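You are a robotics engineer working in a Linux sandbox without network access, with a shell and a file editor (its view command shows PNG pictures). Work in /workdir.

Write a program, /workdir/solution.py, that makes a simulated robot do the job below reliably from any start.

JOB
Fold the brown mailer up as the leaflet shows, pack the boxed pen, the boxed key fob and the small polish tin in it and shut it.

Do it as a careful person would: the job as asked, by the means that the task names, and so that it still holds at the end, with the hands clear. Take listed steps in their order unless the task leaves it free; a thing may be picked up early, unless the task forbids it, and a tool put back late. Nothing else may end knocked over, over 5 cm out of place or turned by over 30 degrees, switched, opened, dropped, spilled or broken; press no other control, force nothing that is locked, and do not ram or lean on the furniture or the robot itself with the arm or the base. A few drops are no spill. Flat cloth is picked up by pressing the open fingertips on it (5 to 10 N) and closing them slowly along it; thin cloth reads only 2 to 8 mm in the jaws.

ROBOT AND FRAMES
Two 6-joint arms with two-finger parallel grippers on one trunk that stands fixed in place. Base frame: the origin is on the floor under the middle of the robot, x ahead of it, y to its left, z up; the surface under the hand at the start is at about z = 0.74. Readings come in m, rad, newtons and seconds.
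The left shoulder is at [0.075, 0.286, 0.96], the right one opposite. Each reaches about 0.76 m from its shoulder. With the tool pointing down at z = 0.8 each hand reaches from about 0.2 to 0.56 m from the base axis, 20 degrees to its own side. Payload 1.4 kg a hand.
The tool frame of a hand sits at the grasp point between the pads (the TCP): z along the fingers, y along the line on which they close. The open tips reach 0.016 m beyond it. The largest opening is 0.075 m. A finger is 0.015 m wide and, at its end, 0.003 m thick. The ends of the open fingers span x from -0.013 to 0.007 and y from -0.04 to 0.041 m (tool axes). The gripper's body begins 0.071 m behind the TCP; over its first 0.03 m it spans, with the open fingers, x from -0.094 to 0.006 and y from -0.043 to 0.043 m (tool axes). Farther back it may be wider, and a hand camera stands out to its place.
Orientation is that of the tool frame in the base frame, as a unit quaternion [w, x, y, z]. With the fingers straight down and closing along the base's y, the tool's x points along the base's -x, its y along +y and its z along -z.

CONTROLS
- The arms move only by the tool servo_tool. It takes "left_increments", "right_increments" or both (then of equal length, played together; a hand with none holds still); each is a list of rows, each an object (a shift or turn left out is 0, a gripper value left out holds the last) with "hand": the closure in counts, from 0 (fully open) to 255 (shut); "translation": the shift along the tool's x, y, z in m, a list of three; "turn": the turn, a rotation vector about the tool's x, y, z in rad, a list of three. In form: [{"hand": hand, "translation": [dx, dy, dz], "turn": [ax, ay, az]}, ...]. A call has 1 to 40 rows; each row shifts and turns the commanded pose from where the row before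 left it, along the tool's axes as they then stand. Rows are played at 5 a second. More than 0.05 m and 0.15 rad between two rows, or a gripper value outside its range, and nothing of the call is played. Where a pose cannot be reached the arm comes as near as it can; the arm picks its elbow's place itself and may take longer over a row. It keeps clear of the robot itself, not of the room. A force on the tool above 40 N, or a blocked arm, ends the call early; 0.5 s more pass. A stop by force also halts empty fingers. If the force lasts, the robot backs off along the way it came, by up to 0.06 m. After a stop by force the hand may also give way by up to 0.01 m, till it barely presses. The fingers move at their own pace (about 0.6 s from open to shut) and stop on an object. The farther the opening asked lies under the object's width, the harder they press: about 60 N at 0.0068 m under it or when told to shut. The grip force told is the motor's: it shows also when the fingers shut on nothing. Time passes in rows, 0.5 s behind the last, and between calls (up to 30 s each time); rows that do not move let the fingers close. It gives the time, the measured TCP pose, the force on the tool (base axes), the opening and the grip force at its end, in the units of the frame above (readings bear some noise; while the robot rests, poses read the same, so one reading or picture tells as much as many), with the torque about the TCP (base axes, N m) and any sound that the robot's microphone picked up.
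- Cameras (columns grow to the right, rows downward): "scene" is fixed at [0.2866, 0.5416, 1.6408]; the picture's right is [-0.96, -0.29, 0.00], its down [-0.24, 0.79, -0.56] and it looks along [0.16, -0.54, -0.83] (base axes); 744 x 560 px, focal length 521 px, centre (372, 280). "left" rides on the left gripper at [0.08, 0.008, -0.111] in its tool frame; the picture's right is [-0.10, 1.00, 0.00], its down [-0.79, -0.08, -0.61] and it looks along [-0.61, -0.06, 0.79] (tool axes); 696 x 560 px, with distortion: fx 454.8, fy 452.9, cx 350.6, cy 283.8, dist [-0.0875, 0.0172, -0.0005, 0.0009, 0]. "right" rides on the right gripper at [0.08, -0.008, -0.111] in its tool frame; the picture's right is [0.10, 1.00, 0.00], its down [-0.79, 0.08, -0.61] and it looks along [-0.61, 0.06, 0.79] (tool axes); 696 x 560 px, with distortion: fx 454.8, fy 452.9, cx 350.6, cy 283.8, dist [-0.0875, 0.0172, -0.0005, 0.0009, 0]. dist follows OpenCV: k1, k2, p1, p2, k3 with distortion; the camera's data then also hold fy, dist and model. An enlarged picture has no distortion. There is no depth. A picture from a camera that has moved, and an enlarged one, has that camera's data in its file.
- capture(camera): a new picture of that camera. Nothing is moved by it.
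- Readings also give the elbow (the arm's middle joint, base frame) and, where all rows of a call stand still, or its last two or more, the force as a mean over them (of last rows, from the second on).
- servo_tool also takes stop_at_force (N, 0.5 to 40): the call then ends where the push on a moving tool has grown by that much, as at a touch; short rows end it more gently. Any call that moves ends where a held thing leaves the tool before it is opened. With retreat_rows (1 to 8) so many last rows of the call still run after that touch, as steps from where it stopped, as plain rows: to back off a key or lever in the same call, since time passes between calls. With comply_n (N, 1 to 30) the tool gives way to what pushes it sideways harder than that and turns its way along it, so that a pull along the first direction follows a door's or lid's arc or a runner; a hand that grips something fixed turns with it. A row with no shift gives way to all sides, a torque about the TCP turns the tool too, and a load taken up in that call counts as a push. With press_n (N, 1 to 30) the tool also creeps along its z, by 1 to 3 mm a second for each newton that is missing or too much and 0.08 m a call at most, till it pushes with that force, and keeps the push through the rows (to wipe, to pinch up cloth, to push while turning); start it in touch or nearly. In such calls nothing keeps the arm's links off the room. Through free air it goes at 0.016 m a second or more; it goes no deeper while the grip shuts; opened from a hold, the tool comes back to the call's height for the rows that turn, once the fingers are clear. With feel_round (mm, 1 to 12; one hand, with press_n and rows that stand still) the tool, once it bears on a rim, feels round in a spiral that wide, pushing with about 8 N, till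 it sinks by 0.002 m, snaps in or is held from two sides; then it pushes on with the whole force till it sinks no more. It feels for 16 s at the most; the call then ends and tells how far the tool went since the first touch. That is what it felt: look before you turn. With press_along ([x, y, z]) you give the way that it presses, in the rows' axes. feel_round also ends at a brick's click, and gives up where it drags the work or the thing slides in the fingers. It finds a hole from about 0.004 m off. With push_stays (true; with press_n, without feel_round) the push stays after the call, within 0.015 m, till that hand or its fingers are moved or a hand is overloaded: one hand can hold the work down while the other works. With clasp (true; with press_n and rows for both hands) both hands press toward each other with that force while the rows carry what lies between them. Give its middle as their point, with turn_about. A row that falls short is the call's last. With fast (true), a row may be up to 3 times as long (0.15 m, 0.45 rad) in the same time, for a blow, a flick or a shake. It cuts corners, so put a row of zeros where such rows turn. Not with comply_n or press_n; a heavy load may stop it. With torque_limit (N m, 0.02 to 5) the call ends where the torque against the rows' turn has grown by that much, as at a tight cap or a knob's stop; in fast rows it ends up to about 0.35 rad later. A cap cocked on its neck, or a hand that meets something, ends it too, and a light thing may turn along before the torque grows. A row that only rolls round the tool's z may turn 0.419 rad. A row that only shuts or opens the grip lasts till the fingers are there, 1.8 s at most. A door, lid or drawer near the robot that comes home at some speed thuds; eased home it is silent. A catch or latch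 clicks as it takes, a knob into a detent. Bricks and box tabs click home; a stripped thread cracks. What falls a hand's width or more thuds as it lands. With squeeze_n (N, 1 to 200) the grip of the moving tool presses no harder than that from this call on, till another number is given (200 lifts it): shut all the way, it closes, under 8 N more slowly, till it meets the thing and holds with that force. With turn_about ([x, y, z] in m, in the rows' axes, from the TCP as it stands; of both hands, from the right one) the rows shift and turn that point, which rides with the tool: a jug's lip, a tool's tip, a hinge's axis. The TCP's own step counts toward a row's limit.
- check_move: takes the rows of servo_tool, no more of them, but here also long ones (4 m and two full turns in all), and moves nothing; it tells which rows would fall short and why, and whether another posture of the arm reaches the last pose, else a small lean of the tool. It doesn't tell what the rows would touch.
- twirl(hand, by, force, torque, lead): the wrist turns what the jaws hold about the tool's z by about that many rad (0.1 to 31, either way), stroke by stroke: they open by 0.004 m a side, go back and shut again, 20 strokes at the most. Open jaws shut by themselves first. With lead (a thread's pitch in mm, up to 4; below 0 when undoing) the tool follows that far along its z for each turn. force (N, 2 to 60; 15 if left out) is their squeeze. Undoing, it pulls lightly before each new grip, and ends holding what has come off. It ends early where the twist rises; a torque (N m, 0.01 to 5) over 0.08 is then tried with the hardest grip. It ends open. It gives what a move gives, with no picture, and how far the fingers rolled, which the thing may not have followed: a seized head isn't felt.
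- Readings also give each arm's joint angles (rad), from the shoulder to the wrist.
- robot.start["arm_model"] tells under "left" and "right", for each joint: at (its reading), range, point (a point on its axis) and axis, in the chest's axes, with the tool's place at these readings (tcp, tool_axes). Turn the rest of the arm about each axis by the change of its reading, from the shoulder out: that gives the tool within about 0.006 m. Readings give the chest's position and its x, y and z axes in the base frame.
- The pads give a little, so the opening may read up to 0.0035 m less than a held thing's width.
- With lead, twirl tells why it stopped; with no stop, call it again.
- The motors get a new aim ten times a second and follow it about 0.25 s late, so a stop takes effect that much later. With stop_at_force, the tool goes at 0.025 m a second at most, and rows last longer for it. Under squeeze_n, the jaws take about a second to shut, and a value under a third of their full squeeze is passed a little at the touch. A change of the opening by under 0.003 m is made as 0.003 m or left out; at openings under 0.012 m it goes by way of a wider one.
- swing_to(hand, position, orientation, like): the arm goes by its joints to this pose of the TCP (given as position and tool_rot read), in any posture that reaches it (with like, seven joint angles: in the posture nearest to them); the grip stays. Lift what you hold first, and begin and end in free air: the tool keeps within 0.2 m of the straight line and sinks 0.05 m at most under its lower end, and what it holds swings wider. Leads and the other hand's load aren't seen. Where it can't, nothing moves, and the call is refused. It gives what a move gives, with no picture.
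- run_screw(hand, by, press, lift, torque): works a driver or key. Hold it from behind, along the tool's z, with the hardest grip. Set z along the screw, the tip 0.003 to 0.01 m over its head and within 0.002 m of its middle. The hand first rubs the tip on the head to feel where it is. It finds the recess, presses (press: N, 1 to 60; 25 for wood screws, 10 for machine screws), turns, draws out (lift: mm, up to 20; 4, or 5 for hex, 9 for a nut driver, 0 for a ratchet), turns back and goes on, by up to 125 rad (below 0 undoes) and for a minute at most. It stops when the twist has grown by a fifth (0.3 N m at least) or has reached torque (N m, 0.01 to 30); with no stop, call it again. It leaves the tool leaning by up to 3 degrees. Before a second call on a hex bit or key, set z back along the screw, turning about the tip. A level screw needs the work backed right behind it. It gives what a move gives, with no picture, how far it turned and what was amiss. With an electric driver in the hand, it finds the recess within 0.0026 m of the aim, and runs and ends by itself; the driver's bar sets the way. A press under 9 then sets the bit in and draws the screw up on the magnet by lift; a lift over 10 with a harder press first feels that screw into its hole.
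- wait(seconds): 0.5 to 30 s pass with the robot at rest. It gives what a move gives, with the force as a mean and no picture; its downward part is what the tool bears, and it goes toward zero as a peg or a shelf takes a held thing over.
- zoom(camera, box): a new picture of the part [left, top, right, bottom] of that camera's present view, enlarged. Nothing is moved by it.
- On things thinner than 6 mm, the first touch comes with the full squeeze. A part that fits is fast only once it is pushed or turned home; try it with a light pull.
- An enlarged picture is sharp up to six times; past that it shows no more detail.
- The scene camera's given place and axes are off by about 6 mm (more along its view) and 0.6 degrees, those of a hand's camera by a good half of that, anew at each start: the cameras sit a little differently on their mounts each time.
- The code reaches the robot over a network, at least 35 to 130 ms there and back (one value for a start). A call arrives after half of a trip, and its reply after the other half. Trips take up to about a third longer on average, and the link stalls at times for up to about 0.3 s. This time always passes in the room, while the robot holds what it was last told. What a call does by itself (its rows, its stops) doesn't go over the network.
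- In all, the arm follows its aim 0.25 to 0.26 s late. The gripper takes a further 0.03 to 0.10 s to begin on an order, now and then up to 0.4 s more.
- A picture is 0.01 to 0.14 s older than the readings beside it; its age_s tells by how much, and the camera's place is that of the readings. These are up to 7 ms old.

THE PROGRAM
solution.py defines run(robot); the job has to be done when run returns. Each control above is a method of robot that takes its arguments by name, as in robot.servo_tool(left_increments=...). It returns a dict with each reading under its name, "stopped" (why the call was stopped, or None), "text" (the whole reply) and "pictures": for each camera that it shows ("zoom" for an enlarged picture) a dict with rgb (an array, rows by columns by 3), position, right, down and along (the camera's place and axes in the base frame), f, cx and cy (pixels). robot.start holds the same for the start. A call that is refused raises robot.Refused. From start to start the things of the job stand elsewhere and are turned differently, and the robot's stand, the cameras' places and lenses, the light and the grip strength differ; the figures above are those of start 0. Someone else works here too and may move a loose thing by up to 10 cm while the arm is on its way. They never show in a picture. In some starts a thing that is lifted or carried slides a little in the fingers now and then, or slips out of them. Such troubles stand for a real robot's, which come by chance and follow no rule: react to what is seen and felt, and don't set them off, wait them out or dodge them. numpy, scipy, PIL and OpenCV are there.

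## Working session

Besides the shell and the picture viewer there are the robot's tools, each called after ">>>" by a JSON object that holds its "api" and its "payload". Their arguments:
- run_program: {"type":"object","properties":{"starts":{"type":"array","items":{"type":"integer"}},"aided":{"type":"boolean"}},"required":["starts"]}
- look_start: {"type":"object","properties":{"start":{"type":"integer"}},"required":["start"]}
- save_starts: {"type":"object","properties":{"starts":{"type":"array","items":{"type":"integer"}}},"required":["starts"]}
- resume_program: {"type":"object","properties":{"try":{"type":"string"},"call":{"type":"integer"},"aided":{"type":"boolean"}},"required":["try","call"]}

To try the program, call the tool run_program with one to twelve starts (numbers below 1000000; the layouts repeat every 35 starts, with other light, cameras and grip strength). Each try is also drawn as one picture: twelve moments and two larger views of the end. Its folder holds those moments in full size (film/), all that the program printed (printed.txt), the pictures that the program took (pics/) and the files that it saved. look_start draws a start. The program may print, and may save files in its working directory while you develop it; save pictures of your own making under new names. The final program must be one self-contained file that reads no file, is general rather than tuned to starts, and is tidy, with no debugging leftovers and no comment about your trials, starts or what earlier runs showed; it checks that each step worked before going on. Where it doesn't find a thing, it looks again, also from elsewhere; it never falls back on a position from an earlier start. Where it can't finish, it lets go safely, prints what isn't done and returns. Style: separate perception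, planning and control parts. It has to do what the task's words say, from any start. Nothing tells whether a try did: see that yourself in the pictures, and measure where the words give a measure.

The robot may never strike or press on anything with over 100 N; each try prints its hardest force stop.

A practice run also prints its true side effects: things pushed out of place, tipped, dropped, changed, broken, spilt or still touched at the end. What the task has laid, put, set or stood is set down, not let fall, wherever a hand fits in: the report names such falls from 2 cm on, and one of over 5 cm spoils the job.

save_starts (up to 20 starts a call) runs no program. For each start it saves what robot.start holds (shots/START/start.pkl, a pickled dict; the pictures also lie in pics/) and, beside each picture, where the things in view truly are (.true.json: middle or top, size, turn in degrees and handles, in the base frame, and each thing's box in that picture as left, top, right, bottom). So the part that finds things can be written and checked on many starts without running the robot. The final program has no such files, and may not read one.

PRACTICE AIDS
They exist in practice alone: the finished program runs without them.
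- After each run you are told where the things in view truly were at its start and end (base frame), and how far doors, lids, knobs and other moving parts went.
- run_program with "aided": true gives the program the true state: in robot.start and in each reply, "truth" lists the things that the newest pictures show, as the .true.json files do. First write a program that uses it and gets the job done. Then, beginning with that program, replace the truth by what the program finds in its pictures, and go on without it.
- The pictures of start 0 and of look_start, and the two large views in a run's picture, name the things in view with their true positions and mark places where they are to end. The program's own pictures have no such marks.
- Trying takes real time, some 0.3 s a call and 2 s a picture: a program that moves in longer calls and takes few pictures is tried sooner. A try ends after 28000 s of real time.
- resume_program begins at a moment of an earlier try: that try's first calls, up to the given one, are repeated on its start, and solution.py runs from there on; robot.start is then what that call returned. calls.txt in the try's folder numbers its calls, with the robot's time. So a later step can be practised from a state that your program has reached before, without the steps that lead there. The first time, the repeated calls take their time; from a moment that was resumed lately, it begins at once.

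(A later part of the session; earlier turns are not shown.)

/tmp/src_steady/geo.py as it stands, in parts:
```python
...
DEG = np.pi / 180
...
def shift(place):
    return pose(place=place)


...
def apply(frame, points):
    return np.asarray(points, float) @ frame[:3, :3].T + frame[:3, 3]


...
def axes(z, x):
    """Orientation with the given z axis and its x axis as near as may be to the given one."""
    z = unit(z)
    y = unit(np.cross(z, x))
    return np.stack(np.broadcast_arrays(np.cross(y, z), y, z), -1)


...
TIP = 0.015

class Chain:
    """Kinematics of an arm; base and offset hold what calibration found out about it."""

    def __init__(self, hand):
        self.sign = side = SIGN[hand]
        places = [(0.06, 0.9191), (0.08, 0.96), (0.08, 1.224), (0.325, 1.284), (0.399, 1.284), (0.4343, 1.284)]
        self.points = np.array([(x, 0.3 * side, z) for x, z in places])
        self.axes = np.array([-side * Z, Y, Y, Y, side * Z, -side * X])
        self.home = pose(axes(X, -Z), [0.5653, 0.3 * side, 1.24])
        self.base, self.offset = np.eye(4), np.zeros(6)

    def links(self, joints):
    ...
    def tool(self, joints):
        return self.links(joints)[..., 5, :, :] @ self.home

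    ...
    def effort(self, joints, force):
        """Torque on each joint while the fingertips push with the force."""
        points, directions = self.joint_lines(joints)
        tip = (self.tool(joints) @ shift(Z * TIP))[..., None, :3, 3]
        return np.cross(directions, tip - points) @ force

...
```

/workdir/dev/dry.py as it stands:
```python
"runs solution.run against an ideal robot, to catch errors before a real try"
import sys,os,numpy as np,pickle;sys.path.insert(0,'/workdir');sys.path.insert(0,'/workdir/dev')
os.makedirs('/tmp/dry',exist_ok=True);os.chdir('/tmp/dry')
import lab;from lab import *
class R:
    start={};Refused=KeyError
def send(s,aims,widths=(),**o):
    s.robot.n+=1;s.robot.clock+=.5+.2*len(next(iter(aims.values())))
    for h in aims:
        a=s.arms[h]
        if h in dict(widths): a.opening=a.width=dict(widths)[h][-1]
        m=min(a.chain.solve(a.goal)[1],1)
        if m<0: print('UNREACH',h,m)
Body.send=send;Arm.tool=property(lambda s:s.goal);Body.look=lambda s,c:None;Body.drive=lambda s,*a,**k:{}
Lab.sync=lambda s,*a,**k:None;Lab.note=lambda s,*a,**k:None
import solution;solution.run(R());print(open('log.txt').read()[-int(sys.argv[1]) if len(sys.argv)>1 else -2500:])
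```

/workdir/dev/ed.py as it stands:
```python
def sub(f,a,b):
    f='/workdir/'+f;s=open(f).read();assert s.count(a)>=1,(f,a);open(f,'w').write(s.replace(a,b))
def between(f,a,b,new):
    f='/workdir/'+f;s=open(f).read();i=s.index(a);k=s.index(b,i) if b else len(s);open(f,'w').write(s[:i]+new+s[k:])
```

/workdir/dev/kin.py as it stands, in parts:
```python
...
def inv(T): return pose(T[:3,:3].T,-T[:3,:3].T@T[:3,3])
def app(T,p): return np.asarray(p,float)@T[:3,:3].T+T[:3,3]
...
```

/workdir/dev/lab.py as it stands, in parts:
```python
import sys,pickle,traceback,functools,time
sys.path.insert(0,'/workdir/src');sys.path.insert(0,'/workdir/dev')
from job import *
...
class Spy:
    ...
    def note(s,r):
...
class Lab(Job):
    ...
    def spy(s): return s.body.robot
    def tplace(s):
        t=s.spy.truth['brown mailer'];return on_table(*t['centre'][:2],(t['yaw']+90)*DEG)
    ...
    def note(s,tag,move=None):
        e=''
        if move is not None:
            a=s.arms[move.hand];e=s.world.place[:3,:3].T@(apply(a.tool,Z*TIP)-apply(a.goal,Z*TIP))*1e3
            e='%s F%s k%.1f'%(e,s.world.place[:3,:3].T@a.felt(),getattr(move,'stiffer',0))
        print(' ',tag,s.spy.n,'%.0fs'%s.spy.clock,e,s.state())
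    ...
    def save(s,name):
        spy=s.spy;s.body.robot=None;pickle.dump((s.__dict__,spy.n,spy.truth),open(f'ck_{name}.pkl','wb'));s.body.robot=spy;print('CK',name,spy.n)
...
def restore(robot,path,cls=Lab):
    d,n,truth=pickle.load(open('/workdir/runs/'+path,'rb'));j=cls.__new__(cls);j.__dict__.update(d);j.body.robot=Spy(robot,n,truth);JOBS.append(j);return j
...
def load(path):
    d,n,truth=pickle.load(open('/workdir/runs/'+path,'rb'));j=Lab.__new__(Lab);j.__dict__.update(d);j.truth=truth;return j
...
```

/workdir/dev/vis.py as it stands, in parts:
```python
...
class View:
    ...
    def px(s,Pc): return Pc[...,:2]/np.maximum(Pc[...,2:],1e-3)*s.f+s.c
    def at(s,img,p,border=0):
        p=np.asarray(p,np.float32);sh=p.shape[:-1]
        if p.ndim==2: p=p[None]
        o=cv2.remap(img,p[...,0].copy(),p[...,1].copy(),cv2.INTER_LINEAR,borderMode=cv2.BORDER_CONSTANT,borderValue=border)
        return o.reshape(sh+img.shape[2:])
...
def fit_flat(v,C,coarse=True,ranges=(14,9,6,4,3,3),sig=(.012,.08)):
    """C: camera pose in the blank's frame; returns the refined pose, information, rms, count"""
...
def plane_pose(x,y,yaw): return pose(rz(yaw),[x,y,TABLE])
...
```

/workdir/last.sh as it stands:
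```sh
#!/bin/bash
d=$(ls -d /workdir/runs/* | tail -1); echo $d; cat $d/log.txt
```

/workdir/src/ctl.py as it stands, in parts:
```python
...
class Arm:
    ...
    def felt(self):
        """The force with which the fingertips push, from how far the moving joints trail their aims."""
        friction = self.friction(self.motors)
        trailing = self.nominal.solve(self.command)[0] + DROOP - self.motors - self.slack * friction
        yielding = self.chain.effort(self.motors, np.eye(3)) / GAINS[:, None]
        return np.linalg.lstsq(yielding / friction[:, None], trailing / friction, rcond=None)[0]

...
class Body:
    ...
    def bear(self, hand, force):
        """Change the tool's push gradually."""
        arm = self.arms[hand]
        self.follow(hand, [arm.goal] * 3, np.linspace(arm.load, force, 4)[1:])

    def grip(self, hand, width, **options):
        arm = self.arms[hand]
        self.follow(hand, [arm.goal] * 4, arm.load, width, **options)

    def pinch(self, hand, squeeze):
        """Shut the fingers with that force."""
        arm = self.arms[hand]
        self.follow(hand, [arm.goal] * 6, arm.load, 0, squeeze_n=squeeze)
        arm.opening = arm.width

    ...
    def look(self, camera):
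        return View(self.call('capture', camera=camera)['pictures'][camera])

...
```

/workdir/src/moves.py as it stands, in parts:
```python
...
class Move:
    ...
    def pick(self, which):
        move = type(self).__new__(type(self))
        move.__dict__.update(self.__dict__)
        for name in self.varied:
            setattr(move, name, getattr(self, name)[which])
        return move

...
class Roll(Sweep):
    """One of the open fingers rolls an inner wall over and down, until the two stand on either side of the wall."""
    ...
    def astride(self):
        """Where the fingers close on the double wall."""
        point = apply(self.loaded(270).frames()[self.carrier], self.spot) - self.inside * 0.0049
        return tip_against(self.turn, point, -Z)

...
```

>>> {"api": "resume_program", "payload": {"try": "runs/070_start17", "call": 527, "aided": true}}

```text
start 17: the program ran to its end; ended at 907 s after 11 calls; force stops 0; side effects: mb box right inner is still touched; mb box left inner is still touched; picture: runs/071_start17/film.png
truly, at the start (base frame, m): brown mailer middle [0.341, 0.09, 0.741], turned -69.0 degrees; boxed pen middle [0.413, -0.265, 0.766], turned -139.0 degrees; brown mailer inside top [0.345, 0.092, 0.743], turned -69.0 degrees; boxed key fob middle [0.37, -0.329, 0.766], turned -139.0 degrees; small polish tin middle [0.29, -0.226, 0.766], turned -139.0 degrees; brown mailer front wall middle [0.251, 0.055, 0.741], turned to 0.0 degrees (shut 90.0, open 0.0); order board middle [0.365, -0.267, 0.749], turned -139.0 degrees; brown mailer right front ear middle [0.299, -0.064, 0.741], turned to -0.0 degrees (shut 90.0, open 0.0); brown mailer right outer wall middle [0.392, -0.039, 0.741], turned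 to 0.0 degrees (shut 90.0, open 0.0); brown mailer left front ear middle [0.206, 0.174, 0.741], turned to -0.0 degrees (shut 90.0, open 0.0); brown mailer right inner wall middle [0.42, -0.111, 0.741], turned to 0.0 degrees (shut 90.0, open 0.0); brown mailer right wall top middle [0.406, -0.076, 0.741], turned to 0.0 degrees (shut 90.0, open 0.0); brown mailer back wall middle [0.432, 0.125, 0.741], turned to -0.0 degrees (shut 90.0, open 0.0); brown mailer left outer wall middle [0.291, 0.219, 0.741], turned to 0.0 degrees (shut 90.0, open 0.0); brown mailer right back ear middle [0.477, 0.006, 0.741], turned to 0.0 degrees (shut 90.0, open 0.0); brown mailer left wall top middle [0.276, 0.256, 0.741], turned to 0.0 degrees (shut 90.0, open 0.0)
truly, at the end (base frame, m): brown mailer middle [0.432, 0.149, 0.751], turned -79.0 degrees; boxed pen middle [0.413, -0.265, 0.766], turned -139.0 degrees; boxed key fob middle [0.37, -0.329, 0.766], turned -139.0 degrees; small polish tin middle [0.29, -0.226, 0.766], turned -139.0 degrees; brown mailer right inner wall middle [0.448, 0.07, 0.802], turned to 108.6 degrees (shut 90.0, open 0.0); brown mailer right outer wall middle [0.452, 0.051, 0.796], turned to 88.9 degrees (shut 90.0, open 0.0); brown mailer left outer wall middle [0.411, 0.253, 0.777], turned to 89.6 degrees (shut 90.0, open 0.0); brown mailer left inner wall middle [0.413, 0.245, 0.781], turned to 104.9 degrees (shut 90.0, open 0.0); brown mailer left wall top middle [0.411, 0.254, 0.814], turned to 70.5 degrees (shut 90.0, open 0.0); brown mailer right front ear middle [0.415, 0.047, 0.797], turned to 89.4 degrees (shut 90.0, open 0.0); brown mailer right wall top middle [0.451, 0.056, 0.833], turned to 48.2 degrees (shut 90.0, open 0.0); brown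 mailer left front ear middle [0.376, 0.243, 0.778], turned to 89.5 degrees (shut 90.0, open 0.0); brown mailer left lid wing middle [0.483, 0.292, 0.87], turned to 1.3 degrees (shut 90.0, open 0.0); brown mailer back wall middle [0.496, 0.165, 0.786], turned to 83.3 degrees (shut 90.0, open 0.0); brown mailer front wall middle [0.368, 0.14, 0.786], turned to 84.8 degrees (shut 90.0, open 0.0); brown mailer right lid wing middle [0.53, 0.06, 0.891], turned to -0.1 degrees (shut 90.0, open 0.0)
truly, parts that move: brown mailer front wall turns from 90 (shut) to 0 (open) degrees: 0 at the start, 0 to 85.7 on the way, 84.8 at the end; brown mailer right front ear turns from 90 (shut) to 0 (open) degrees: -0 at the start, -0 to 90 on the way, 89.4 at the end; brown mailer right outer wall turns from 90 (shut) to 0 (open) degrees: 0 at the start, 0 to 90.3 on the way, 88.9 at the end; brown mailer left front ear turns from 90 (shut) to 0 (open) degrees: -0 at the start, -0 to 92.7 on the way, 89.5 at the end; brown mailer right inner wall turns from 90 (shut) to 0 (open) degrees: 0 at the start, 0 to 119.4 on the way, 108.6 at the end; brown mailer right wall top turns from 90 (shut) to 0 (open) degrees: 0 at the start, 0 to 60.6 on the way, 48.2 at the end; brown mailer back wall turns from 90 (shut) to 0 (open) degrees: -0 at the start, -0 to 83.3 on the way, 83.3 at the end; brown mailer left outer wall turns from 90 (shut) to 0 (open) degrees: 0 at the start, 0 to 90.5 on the way, 89.6 at the end
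```

```bash
cd /workdir; ./last.sh | cut -c1-200; ls $(ls -d runs/* | tail -1)/pics
```

```text
/workdir/runs/071_start17
  f 529 889s [ 0.8 -3.2  2. ] F[  0.3   1.7 -17.9] k1.0 (0.430 0.159 0.742 y11 t0) FW~86 BW=83 L~-2 LFE=89 LBE=89 LOW=89 LWT=79 LIW=85 RFE=90 RBE=89 ROW=89 RWT=50 RIW=110
CK pressed 529
  pinch 6 0.0224 530 896s [-0.6 -4.5  1.1] F[ -3.4   1.6 -12.6] k1.0 (0.430 0.159 0.741 y11 t0) FW~85 BW=83 L~-2 LFE=93 LBE=92 LOW=90 LWT=78 LIW=90 RFE=89 RBE=89 ROW=89 RWT=50 RIW=110
  pinch 12 0.0200 531 898s [-0.9 -6.   1.1] F[ -3.2   1.8 -12.8] k1.0 (0.430 0.159 0.741 y12 t0) FW~85 BW=83 L~-2 LFE=93 LBE=92 LOW=90 LWT=78 LIW=91 RFE=89 RBE=89 ROW=89 RWT=50 RIW=110
  pinch 20 0.0195 532 900s [-0.7 -5.8  1.2] F[ -3.3   1.8 -12.6] k1.0 (0.430 0.159 0.741 y12 t0) FW~85 BW=83 L~-2 LFE=93 LBE=92 LOW=90 LWT=77 LIW=91 RFE=89 RBE=89 ROW=89 RWT=50 RIW=109
  pinch 30 0.0187 533 901s [-1.  -5.9  1. ] F[ -3.3   1.9 -12.5] k1.0 (0.430 0.159 0.741 y12 t0) FW~85 BW=83 L~-2 LFE=93 LBE=92 LOW=90 LWT=76 LIW=93 RFE=89 RBE=89 ROW=89 RWT=50 RIW=109
  pinch 45 0.0129 534 903s [-2.3 -4.  -0.4] F[  3.3   0.6 -22. ] k1.0 (0.430 0.159 0.741 y12 t0) FW~85 BW=83 L~-2 LFE=92 LBE=92 LOW=90 LWT=69 LIW=106 RFE=89 RBE=89 ROW=89 RWT=50 RIW=109
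CK pinched 535
  open 536 905s [-2.7 -6.5 -0.1] F[  6.1   0.4 -26.3] k1.0 (0.430 0.161 0.756 y12 t8) FW~85 BW=83 L~-2 LFE=90 LBE=90 LOW=90 LWT=71 LIW=104 RFE=90 RBE=90 ROW=90 RWT=54 RIW=115
  up 538 907s [ 1.2 -0.9  4.6] F[ 2.2  0.  -3.5] k1.0 (0.432 0.149 0.751 y11 t5) FW~86 BW~85 L~-7 LFE=90 LBE=90 LOW=90 LWT=70 LIW=105 RFE=89 RBE=89 ROW=89 RWT=48 RIW=109
real 37
597_left.json
597_left.png
```

```bash
cd /workdir; cat > solution.py <<'E'
import sys; sys.path.insert(0,'/workdir/dev')
from lab import *
@quiet
def run(robot):
    j=restore(robot,'070_start17/ck_astride.pkl');w=j.world;b=j.body;a=j.arms['left'];P=w.place
    m=Roll('left',w.but(),'left').pick(0)
    m.turn=P[:3,:3]@rot(Y,-45*DEG)@axes(-Z,-X);m.side=np.sign(m.turn[:,1]@m.inside);m.spot=np.array([.033,.231,0])
    b.bear('left',0*Z)
    b.pinch('left',20);j.note('pinch %.4f'%a.width,m)
    b.pinch('left',20);j.note('pinch %.4f'%a.width,m)
    j.save('pinched')
    b.pinch('left',6);j.note('pinch 6 %.4f'%a.width,m)
    b.go('left',shift(-Z*.004)@m.astride(),step=.003)
    for f in (6,12,18):
        b.bear('left',-f*Z);j.note('f %d %.4f'%(f,a.width),m)
    j.save('pressed')
    for s in (12,20,40):
        b.pinch('left',s);j.note('pinch %d %.4f'%(s,a.width),m)
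    b.look('left')
    b.bear('left',0*Z)
    b.grip('left',.05,squeeze_n=200);j.note('open',m)
    b.go('left',shift(Z*.01)@m.astride());j.note('up',m)
E
python3 dev/dry.py 600
```

```text
CK pinched 530
CK pressed 535
real 0
```

>>> {"api": "resume_program", "payload": {"try": "runs/070_start17", "call": 527, "aided": true}}

```text
start 17: the program ran to its end; ended at 909 s after 15 calls; force stops 0; side effects: mb box right inner is still touched; mb box left inner is still touched; picture: runs/072_start17/film.png
truly, at the start (base frame, m): brown mailer middle [0.341, 0.09, 0.741], turned -69.0 degrees; boxed pen middle [0.413, -0.265, 0.766], turned -139.0 degrees; brown mailer inside top [0.345, 0.092, 0.743], turned -69.0 degrees; boxed key fob middle [0.37, -0.329, 0.766], turned -139.0 degrees; small polish tin middle [0.29, -0.226, 0.766], turned -139.0 degrees; brown mailer front wall middle [0.251, 0.055, 0.741], turned to 0.0 degrees (shut 90.0, open 0.0); order board middle [0.365, -0.267, 0.749], turned -139.0 degrees; brown mailer right front ear middle [0.299, -0.064, 0.741], turned to -0.0 degrees (shut 90.0, open 0.0); brown mailer right outer wall middle [0.392, -0.039, 0.741], turned to 0.0 degrees (shut 90.0, open 0.0); brown mailer left front ear middle [0.206, 0.174, 0.741], turned to -0.0 degrees (shut 90.0, open 0.0); brown mailer right inner wall middle [0.42, -0.111, 0.741], turned to 0.0 degrees (shut 90.0, open 0.0); brown mailer right wall top middle [0.406, -0.076, 0.741], turned to 0.0 degrees (shut 90.0, open 0.0); brown mailer back wall middle [0.432, 0.125, 0.741], turned to -0.0 degrees (shut 90.0, open 0.0); brown mailer left outer wall middle [0.291, 0.219, 0.741], turned to 0.0 degrees (shut 90.0, open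 0.0); brown mailer right back ear middle [0.477, 0.006, 0.741], turned to 0.0 degrees (shut 90.0, open 0.0); brown mailer left wall top middle [0.276, 0.256, 0.741], turned to 0.0 degrees (shut 90.0, open 0.0)
truly, at the end (base frame, m): brown mailer middle [0.43, 0.155, 0.741], turned -78.0 degrees; boxed pen middle [0.413, -0.265, 0.766], turned -139.0 degrees; brown mailer inside top [0.434, 0.156, 0.743], turned -78.0 degrees; boxed key fob middle [0.37, -0.329, 0.766], turned -139.0 degrees; small polish tin middle [0.29, -0.226, 0.766], turned -139.0 degrees; brown mailer right inner wall middle [0.447, 0.073, 0.786], turned to 106.2 degrees (shut 90.0, open 0.0); brown mailer right outer wall middle [0.451, 0.053, 0.777], turned to 88.7 degrees (shut 90.0, open 0.0); brown mailer right wall top middle [0.451, 0.055, 0.815], turned to 47.9 degrees (shut 90.0, open 0.0); brown mailer left outer wall middle [0.409, 0.257, 0.777], turned to 87.9 degrees (shut 90.0, open 0.0); brown mailer left inner wall middle [0.414, 0.234, 0.788], turned to 92.1 degrees (shut 90.0, open 0.0); brown mailer right back ear middle [0.488, 0.065, 0.779], turned to 89.3 degrees (shut 90.0, open 0.0); brown mailer left wall top middle [0.409, 0.256, 0.815], turned to 55.6 degrees (shut 90.0, open 0.0); brown mailer right front ear middle [0.414, 0.049, 0.778], turned to 89.4 degrees (shut 90.0, open 0.0); brown mailer left front ear middle [0.374, 0.246, 0.778], turned to 89.2 degrees (shut 90.0, open 0.0); brown mailer left lid wing middle [0.482, 0.287, 0.872], turned to 1.3 degrees (shut 90.0, open 0.0); brown mailer back wall middle [0.495, 0.168, 0.777], turned to 83.1 degrees (shut 90.0, open 0.0)
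truly, parts that move: brown mailer front wall turns from 90 (shut) to 0 (open) degrees: 0 at the start, 0 to 0 on the way, 0 at the end; brown mailer right front ear turns from 90 (shut) to 0 (open) degrees: -0 at the start, -0 to 89.5 on the way, 89.4 at the end; brown mailer right outer wall turns from 90 (shut) to 0 (open) degrees: 0 at the start, 0 to 89.3 on the way, 88.7 at the end; brown mailer left front ear turns from 90 (shut) to 0 (open) degrees: -0 at the start, -0 to 89.6 on the way, 89.2 at the end; brown mailer right inner wall turns from 90 (shut) to 0 (open) degrees: 0 at the start, 0 to 110.7 on the way, 106.2 at the end; brown mailer right wall top turns from 90 (shut) to 0 (open) degrees: 0 at the start, 0 to 50 on the way, 47.9 at the end; brown mailer back wall turns from 90 (shut) to 0 (open) degrees: -0 at the start, -0 to 83.1 on the way, 83.1 at the end; brown mailer left outer wall turns from 90 (shut) to 0 (open) degrees: 0 at the start, 0 to 90 on the way, 87.9 at the end
```

```bash
cd /workdir; ./last.sh | cut -c1-200; ls $(ls -d runs/* | tail -1)/pics
```

```text
/workdir/runs/072_start17
  pinch 0.0088 529 892s [ 2.3 -2.5  5. ] F[ 2.4  0.1 -4.1] k1.0 (0.431 0.155 0.742 y11 t0) FW~86 BW~83 L~-2 LFE=90 LBE=90 LOW=90 LWT=69 LIW=111 RFE=89 RBE=89 ROW=89 RWT=48 RIW=107
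  pinch 0.0088 530 893s [ 2.5 -2.6  5.1] F[ 2.5  0.1 -4.3] k1.0 (0.431 0.155 0.742 y11 t0) FW~86 BW~84 L~-4 LFE=90 LBE=90 LOW=90 LWT=69 LIW=111 RFE=89 RBE=89 ROW=89 RWT=48 RIW=107
CK pinched 530
  pinch 6 0.0092 531 895s [ 2.5 -2.6  5.1] F[ 2.5  0.1 -4.3] k1.0 (0.431 0.155 0.742 y11 t0) FW~86 BW~84 L~-4 LFE=90 LBE=90 LOW=90 LWT=69 LIW=111 RFE=89 RBE=89 ROW=89 RWT=48 RIW=106
  f 6 0.0094 533 897s [ 5.1 -3.9  9.4] F[  4.1  -0.1 -12.9] k1.0 (0.432 0.155 0.742 y10 t0) FW~86 BW~84 L~-3 LFE=90 LBE=90 LOW=90 LWT=69 LIW=111 RFE=89 RBE=89 ROW=89 RWT=48 RIW=106
  f 12 0.0095 534 898s [ 5.9 -3.4  6.9] F[ -0.6   1.5 -12.9] k1.0 (0.432 0.155 0.742 y10 t0) FW~86 BW~84 L~-3 LFE=90 LBE=90 LOW=90 LWT=69 LIW=111 RFE=89 RBE=89 ROW=89 RWT=48 RIW=106
  f 18 0.0094 535 900s [ 4.1 -3.1  4. ] F[ -2.6   2.  -16.6] k1.0 (0.432 0.155 0.742 y10 t0) FW~85 BW=83 L~-3 LFE=90 LBE=90 LOW=90 LWT=70 LIW=110 RFE=89 RBE=89 ROW=89 RWT=48 RIW=106
CK pressed 535
  pinch 12 0.0092 536 902s [ 3.9 -3.1  3.8] F[ -2.6   2.  -16.4] k1.0 (0.432 0.155 0.742 y10 t0) FW~86 BW=83 L~-3 LFE=90 LBE=90 LOW=90 LWT=70 LIW=110 RFE=89 RBE=89 ROW=89 RWT=48 RIW=106
  pinch 20 0.0088 537 903s [ 4.1 -3.2  4. ] F[ -0.8   1.7 -17.1] k1.0 (0.432 0.155 0.742 y10 t0) FW~85 BW=83 L~-3 LFE=90 LBE=90 LOW=90 LWT=70 LIW=110 RFE=89 RBE=89 ROW=89 RWT=48 RIW=106
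  pinch 40 0.0087 538 905s [ 4.1 -3.3  4. ] F[ -0.7   1.7 -17.3] k1.0 (0.432 0.155 0.742 y11 t0) FW~85 BW=83 L~-3 LFE=90 LBE=90 LOW=90 LWT=71 LIW=109 RFE=89 RBE=89 ROW=89 RWT=48 RIW=106
  open 541 908s [ 1.8 -3.8  3.1] F[ 5.3  0.1 -9.6] k1.0 (0.432 0.155 0.741 y10 t0) FW~85 BW=83 LFE=89 LBE~90 LOW=89 LWT=63 LIW=94 RFE=89 RBE=89 ROW=89 RWT=48 RIW=106
  up 542 909s [ 3.  -4.3  5.4] F[ 1.2  0.4 -2.1] k1.0 (0.430 0.155 0.741 y12 t0) FW~85 BW=83 L~-2 LFE=89 LBE~90 LOW=88 LWT=56 LIW=92 RFE=89 RBE=89 ROW=89 RWT=48 RIW=106
real 43
601_left.json
601_left.png
```

```bash
cd /workdir; ls runs/027_start17/pics | tr '\n' ' '; cat > /tmp/rect.py <<'E'
import sys,json,glob;sys.path.insert(0,'/workdir/dev');sys.path.insert(0,'/workdir/src')
import numpy as np,cv2
from vis import *
from PIL import Image
def getview(f):
    d=json.load(open(f.replace('.png','.json')));d['rgb']=np.array(Image.open(f).convert('RGB'));return View(d)
P=plane_pose(.341,.09,np.radians(21))
outs=[]
for f in sorted(glob.glob('/workdir/runs/027_start17/pics/*_left.png')+glob.glob('/workdir/runs/027_start17/pics/*_right.png')):
    v=getview(f);C,H,rms,n,sh=fit_flat(v,inv(P)@v.T)
    if sh<.6 or n<50: continue
    for sg in (1,-1):
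        U,V=np.meshgrid(np.arange(-.065,.065,.0002),sg*np.r_[np.arange(.085,.112,.0002),np.arange(.238,.258,.0002)])
        Pc=app(inv(C),np.stack([U,V,0*U+.003],-1));p=v.px(Pc)
        im=v.at(v.rgb,p);hid=v.at(v.hidden,p,1)
        outs.append((hid.mean()+Pc[...,2].mean(),f[-14:],sg,im))
outs.sort(key=lambda o:o[0]);print([o[:3] for o in outs[:6]])
ims=[]
for o in outs[:6]:
    im=np.clip(o[3].astype(float)*1.4,0,255).astype(np.uint8).copy()
    for vv in (.09,.095,.1,.1034,.105): r=int(round((vv-.085)/.0002));im[r,:20]=(0,255,255)
    for vv in (.245,.25,.255): r=135+int(round((vv-.238)/.0002));im[r,:20]=(0,255,255)
    for uu in np.arange(-.06,.061,.01): im[:6,int(round((uu+.065)/.0002))]=(0,255,255)
    ims.append(im)
Image.fromarray(np.vstack([np.hstack(ims[i:i+2]) for i in (0,2,4)])).save('/tmp/m.png')
E
python3 /tmp/rect.py
```

```text
000_left.json 000_left.png 000_right.json 000_right.png 000_scene.json 000_scene.png 004_zoom.json 004_zoom.png 005_scene.json 005_scene.png 008_left.json 008_left.png 010_left.json 010_left.png 013_left.json 013_left.png 016_left.json 016_left.png 019_left.json 019_left.png 021_left.json 021_left.png 024_left.json 024_left.png 029_right.json 029_right.png 031_right.json 031_right.png 034_right.json 034_right.png 037_right.json 037_right.png 039_right.json 039_right.png 042_right.json 042_right.png 044_right.json 044_right.png 047_scene.json 047_scene.png 071_scene.json 071_scene.png 088_scene.json 088_scene.png 089_left.json 089_left.png 103_scene.json 103_scene.png 104_left.json 104_left.png 117_scene.json 117_scene.png 118_left.json 118_left.png [(np.float64(0.29172557269954147), 's/016_left.png', 1), (np.float64(0.3032144315805848), 's/021_left.png', -1), (np.float64(0.3634066306866786), 's/010_left.png', 1), (np.float64(0.3643281743467212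), '/000_right.png', -1), (np.float64(0.37929172327170285), '/039_right.png', -1), (np.float64(0.39152220635892787), 's/024_left.png', -1)]
```

View /tmp/m.png

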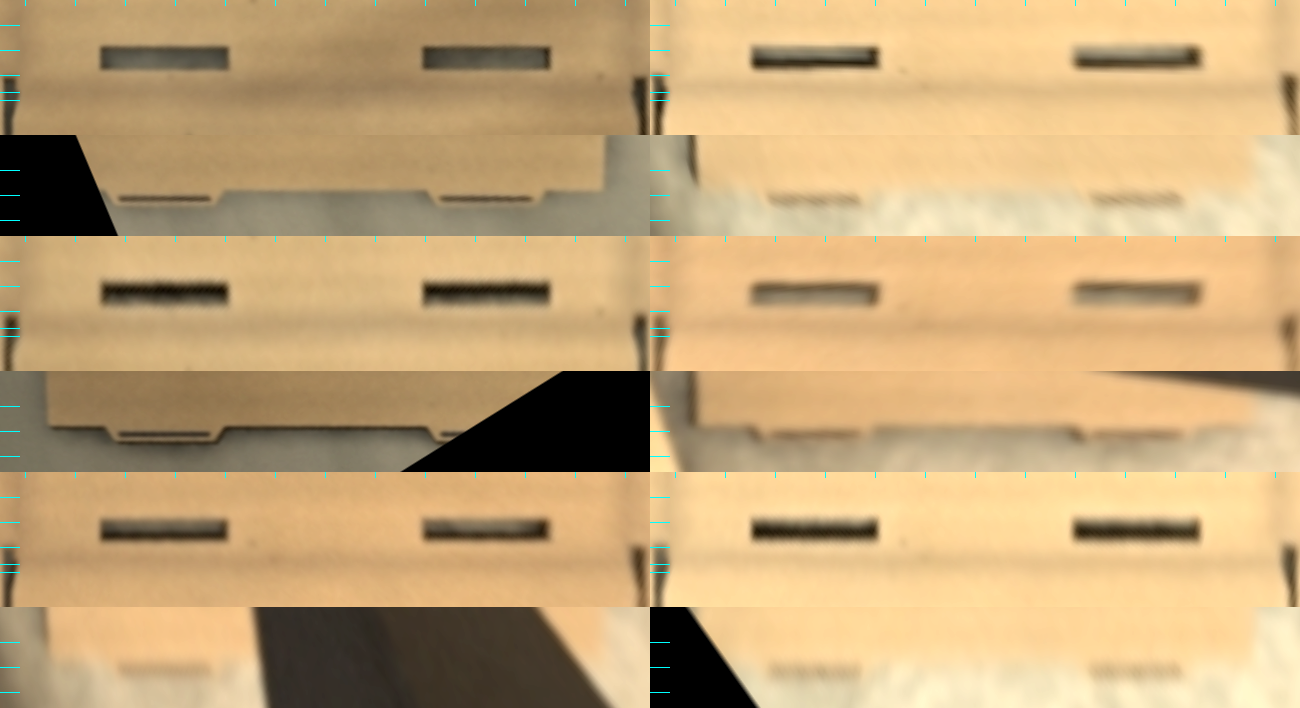

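```bash
cd /workdir; python3 - <<'E'
import sys;sys.path.insert(0,'dev')
from ed import *
sub('src/geo.py','''class Chain:
    """Kinematics of an arm; base and offset hold what calibration found out about it."""
''','''class Chain:
    """Kinematics of an arm; base and offset hold what calibration found out about it."""
    contact = Z * TIP
''')
sub('src/geo.py','''while the fingertips push with the force."""''','''while the hand's point of contact pushes with the force."""''')
sub('src/geo.py','tip = (self.tool(joints) @ shift(Z * TIP))[..., None, :3, 3]','tip = (self.tool(joints) @ shift(self.contact))[..., None, :3, 3]')
E
cat > solution.py <<'E'
import sys; sys.path.insert(0,'/workdir/dev')
from lab import *
@quiet
def run(robot):
    j=restore(robot,'072_start17/ck_pinched.pkl');w=j.world;b=j.body;a=j.arms['left'];P=w.place
    def note(tag):
        t=j.spy.truth;A=[t['left '+n]['now'] for n in ('outer wall','wall top','inner wall')];c=np.cumsum(A)*DEG
        v=103.4+70.8*np.cos(c[0])+6.8*np.cos(c[1])+71.2*np.cos(c[2]);z=1.5+70.8*np.sin(c[0])+6.8*np.sin(c[1])+71.2*np.sin(c[2])
        m=t['brown mailer'];Q=j.tplace()
        print(tag,j.spy.n,'w%.4f'%a.width,A,'tab v%.2f z%.2f'%(v,z),'ears',t['left front ear']['now'],t['left back ear']['now'],'walls',t['front wall']['now'],t['back wall']['now'],'F',P[:3,:3].T@a.felt(),'heel',apply(inv(Q)@a.tool,a.chain.contact)*1e3,'tip',apply(inv(Q)@a.tool,Z*TIP)*1e3,'tilt',m['tilt'])
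    a.chain.contact=np.array([.006,0,-.071]);note('start')
    a.goal=a.tool
    b.pinch('left',5);note('pinch5')
    b.go('left',shift(-Z*.003)@a.goal,step=.003)
    for f in (8,16,24,32):
        b.bear('left',-f*Z);note('f %d'%f)
    j.save('pressed')
    for wd in (.014,):
        b.grip('left',wd);note('loose')
    for s in (5,12,25):
        b.pinch('left',s);note('pinch %d'%s)
    b.look('left')
    b.bear('left',0*Z)
    b.grip('left',.05,squeeze_n=200);note('open')
E
python3 dev/dry.py 300
```

```text
7717551921495 83.59304773780899 F [ 1.3  0.4 -3.8] heel [-29.5 104.5  79.8] tip [ 35.5 103.3  23.2] tilt 0
open 542 w0.0500 [90.0, 69.2, 110.8] tab v97.04 z3.51 ears 89.6 89.6 walls 86.07717551921495 83.59304773780899 F [ 1.3  0.4 -3.8] heel [-29.5 104.5  79.8] tip [ 35.5 103.3  23.2] tilt 0
real 0
```

>>> {"api": "resume_program", "payload": {"try": "runs/072_start17", "call": 530, "aided": true}}

```text
start 17: the program ran to its end; ended at 912 s after 13 calls; force stops 0; side effects: mb box right inner is still touched; mb box lid is still touched; picture: runs/073_start17/film.png
truly, at the start (base frame, m): brown mailer middle [0.341, 0.09, 0.741], turned -69.0 degrees; boxed pen middle [0.413, -0.265, 0.766], turned -139.0 degrees; brown mailer inside top [0.345, 0.092, 0.743], turned -69.0 degrees; boxed key fob middle [0.37, -0.329, 0.766], turned -139.0 degrees; small polish tin middle [0.29, -0.226, 0.766], turned -139.0 degrees; brown mailer front wall middle [0.251, 0.055, 0.741], turned to 0.0 degrees (shut 90.0, open 0.0); order board middle [0.365, -0.267, 0.749], turned -139.0 degrees; brown mailer right front ear middle [0.299, -0.064, 0.741], turned to -0.0 degrees (shut 90.0, open 0.0); brown mailer right outer wall middle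 [0.392, -0.039, 0.741], turned to 0.0 degrees (shut 90.0, open 0.0); brown mailer left front ear middle [0.206, 0.174, 0.741], turned to -0.0 degrees (shut 90.0, open 0.0); brown mailer right inner wall middle [0.42, -0.111, 0.741], turned to 0.0 degrees (shut 90.0, open 0.0); brown mailer right wall top middle [0.406, -0.076, 0.741], turned to 0.0 degrees (shut 90.0, open 0.0); brown mailer back wall middle [0.432, 0.125, 0.741], turned to -0.0 degrees (shut 90.0, open 0.0); brown mailer left outer wall middle [0.291, 0.219, 0.741], turned to 0.0 degrees (shut 90.0, open 0.0); brown mailer right back ear middle [0.477, 0.006, 0.741], turned to 0.0 degrees (shut 90.0, open 0.0); brown mailer left wall top middle [0.276, 0.256, 0.741], turned to 0.0 degrees (shut 90.0, open 0.0)
truly, at the end (base frame, m): brown mailer middle [0.431, 0.153, 0.742], turned -79.0 degrees; boxed pen middle [0.413, -0.265, 0.766], turned -139.0 degrees; boxed key fob middle [0.37, -0.329, 0.766], turned -139.0 degrees; brown mailer right inner wall middle [0.448, 0.071, 0.787], turned to 104.5 degrees (shut 90.0, open 0.0); brown mailer right outer wall middle [0.452, 0.051, 0.777], turned to 88.1 degrees (shut 90.0, open 0.0); brown mailer left outer wall middle [0.41, 0.254, 0.777], turned to 89.6 degrees (shut 90.0, open 0.0); brown mailer right wall top middle [0.452, 0.052, 0.815], turned to 47.1 degrees (shut 90.0, open 0.0); brown mailer right back ear middle [0.487, 0.062, 0.778], turned to 89.3 degrees (shut 90.0, open 0.0); brown mailer right front ear middle [0.416, 0.048, 0.777], turned to 89.4 degrees (shut 90.0, open 0.0); brown mailer left wall top middle [0.411, 0.251, 0.813], turned to 81.3 degrees (shut 90.0, open 0.0); brown mailer left front ear middle [0.376, 0.244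, 0.777], turned to 89.5 degrees (shut 90.0, open 0.0); brown mailer back wall middle [0.494, 0.166, 0.777], turned to 85.7 degrees (shut 90.0, open 0.0); brown mailer left lid wing middle [0.478, 0.284, 0.872], turned to 1.3 degrees (shut 90.0, open 0.0); brown mailer right lid wing middle [0.526, 0.051, 0.872], turned to -0.1 degrees (shut 90.0, open 0.0); brown mailer front wall middle [0.369, 0.14, 0.777], turned to 87.4 degrees (shut 90.0, open 0.0); brown mailer lid middle [0.502, 0.167, 0.872], turned to -1.4 degrees (shut 90.0, open 0.0)
truly, parts that move: brown mailer front wall turns from 90 (shut) to 0 (open) degrees: 0 at the start, 0 to 87.4 on the way, 87.4 at the end; brown mailer right front ear turns from 90 (shut) to 0 (open) degrees: -0 at the start, -0 to 89.5 on the way, 89.4 at the end; brown mailer right outer wall turns from 90 (shut) to 0 (open) degrees: 0 at the start, 0 to 89.3 on the way, 88.1 at the end; brown mailer left front ear turns from 90 (shut) to 0 (open) degrees: -0 at the start, -0 to 89.6 on the way, 89.5 at the end; brown mailer right inner wall turns from 90 (shut) to 0 (open) degrees: 0 at the start, 0 to 110.7 on the way, 104.5 at the end; brown mailer right wall top turns from 90 (shut) to 0 (open) degrees: 0 at the start, 0 to 50 on the way, 47.1 at the end; brown mailer back wall turns from 90 (shut) to 0 (open) degrees: -0 at the start, -0 to 85.7 on the way, 85.7 at the end; brown mailer left outer wall turns from 90 (shut) to 0 (open) degrees: 0 at the start, 0 to 90 on the way, 89.6 at the end
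```

```bash
cd /workdir; ./last.sh | cut -c1-220; ls $(ls -d runs/* | tail -1)/pics
```

```text
/workdir/runs/073_start17
start 530 w0.0088 [90.0, 69.2, 110.8] tab v97.04 z3.51 ears 89.6 89.6 walls 86.07717517225 83.59325033107635 F [ 1.3  0.4 -3.8] heel [-28.4 102.4  86.4] tip [ 37.9 100.7  31.3] tilt 0
pinch5 531 w0.0092 [90.0, 69.2, 110.8] tab v97.04 z3.51 ears 89.6 89.6 walls 86.0771752045118 83.59325847978234 F [ 0.1  0.1 -0.2] heel [-28.2 102.1  86.7] tip [ 38.1 100.2  31.7] tilt 0
f 8 533 w0.0094 [90.0, 69.1, 110.9] tab v97.05 z3.53 ears 89.6 89.6 walls 86.07717552695486 83.59327492240618 F [  0.6   0.4 -11. ] heel [-28.4 101.   85.6] tip [39.1 98.6 32. ] tilt 0
f 16 534 w0.0095 [90.0, 69.2, 110.8] tab v97.04 z3.51 ears 89.6 89.6 walls 85.17795033808784 83.59327417420026 F [ -2.8   0.9 -14.7] heel [-27.6 101.2  83.5] tip [40.1 98.9 30.1] tilt 0
f 24 535 w0.0094 [90.0, 69.6, 110.4] tab v97.03 z3.47 ears 89.6 89.6 walls 86.07711256622402 83.0 F [ -5.7   1.6 -18.9] heel [-29.2 101.8  80.1] tip [38.2 99.5 26.5] tilt 0
f 32 536 w0.0094 [89.9, 71.4, 108.7] tab v97.08 z3.28 ears 89.6 89.6 walls 85.5430773263705 83.1 F [ -7.7   2.  -24.4] heel [-29.  101.8  78.9] tip [38.6 99.6 25.4] tilt 0
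CK pressed 536
   SOUND 537 heard: click, click
loose 537 w0.0140 [89.7, 80.2, 99.1] tab v95.83 z2.30 ears 89.5 89.5 walls 86.38569974564834 83.5 F [ -8.2   3.9 -22.3] heel [-29.1 102.   78.3] tip [ 38.3 100.   24.7] tilt 2
pinch 5 538 w0.0094 [89.7, 81.6, 98.7] tab v97.05 z2.13 ears 89.5 89.5 walls 87.73850627653906 85.3 F [ -1.9   1.3 -31.5] heel [-28.3 102.4  78.2] tip [ 39.1 100.4  24.5] tilt 0
pinch 12 539 w0.0094 [89.7, 81.6, 98.7] tab v97.05 z2.13 ears 89.5 89.5 walls 87.73862335810466 85.3 F [ -1.9   1.2 -31.5] heel [-28.3 102.4  78.2] tip [ 39.1 100.5  24.4] tilt 0
pinch 25 540 w0.0091 [89.7, 81.6, 98.7] tab v97.05 z2.13 ears 89.5 89.5 walls 87.60619076533719 85.3 F [ -5.6   2.  -24.9] heel [-28.5 102.4  78.1] tip [ 38.9 100.4  24.4] tilt 0
open 543 w0.0495 [89.6, 81.3, 98.1] tab v95.94 z2.18 ears 89.5 89.5 walls 87.89223932783685 85.7 F [ 0.3 -2.2 -2.9] heel [-32.  106.3  78.3] tip [ 34.2 104.9  23.1] tilt 0
real 36
603_left.json
603_left.png
```

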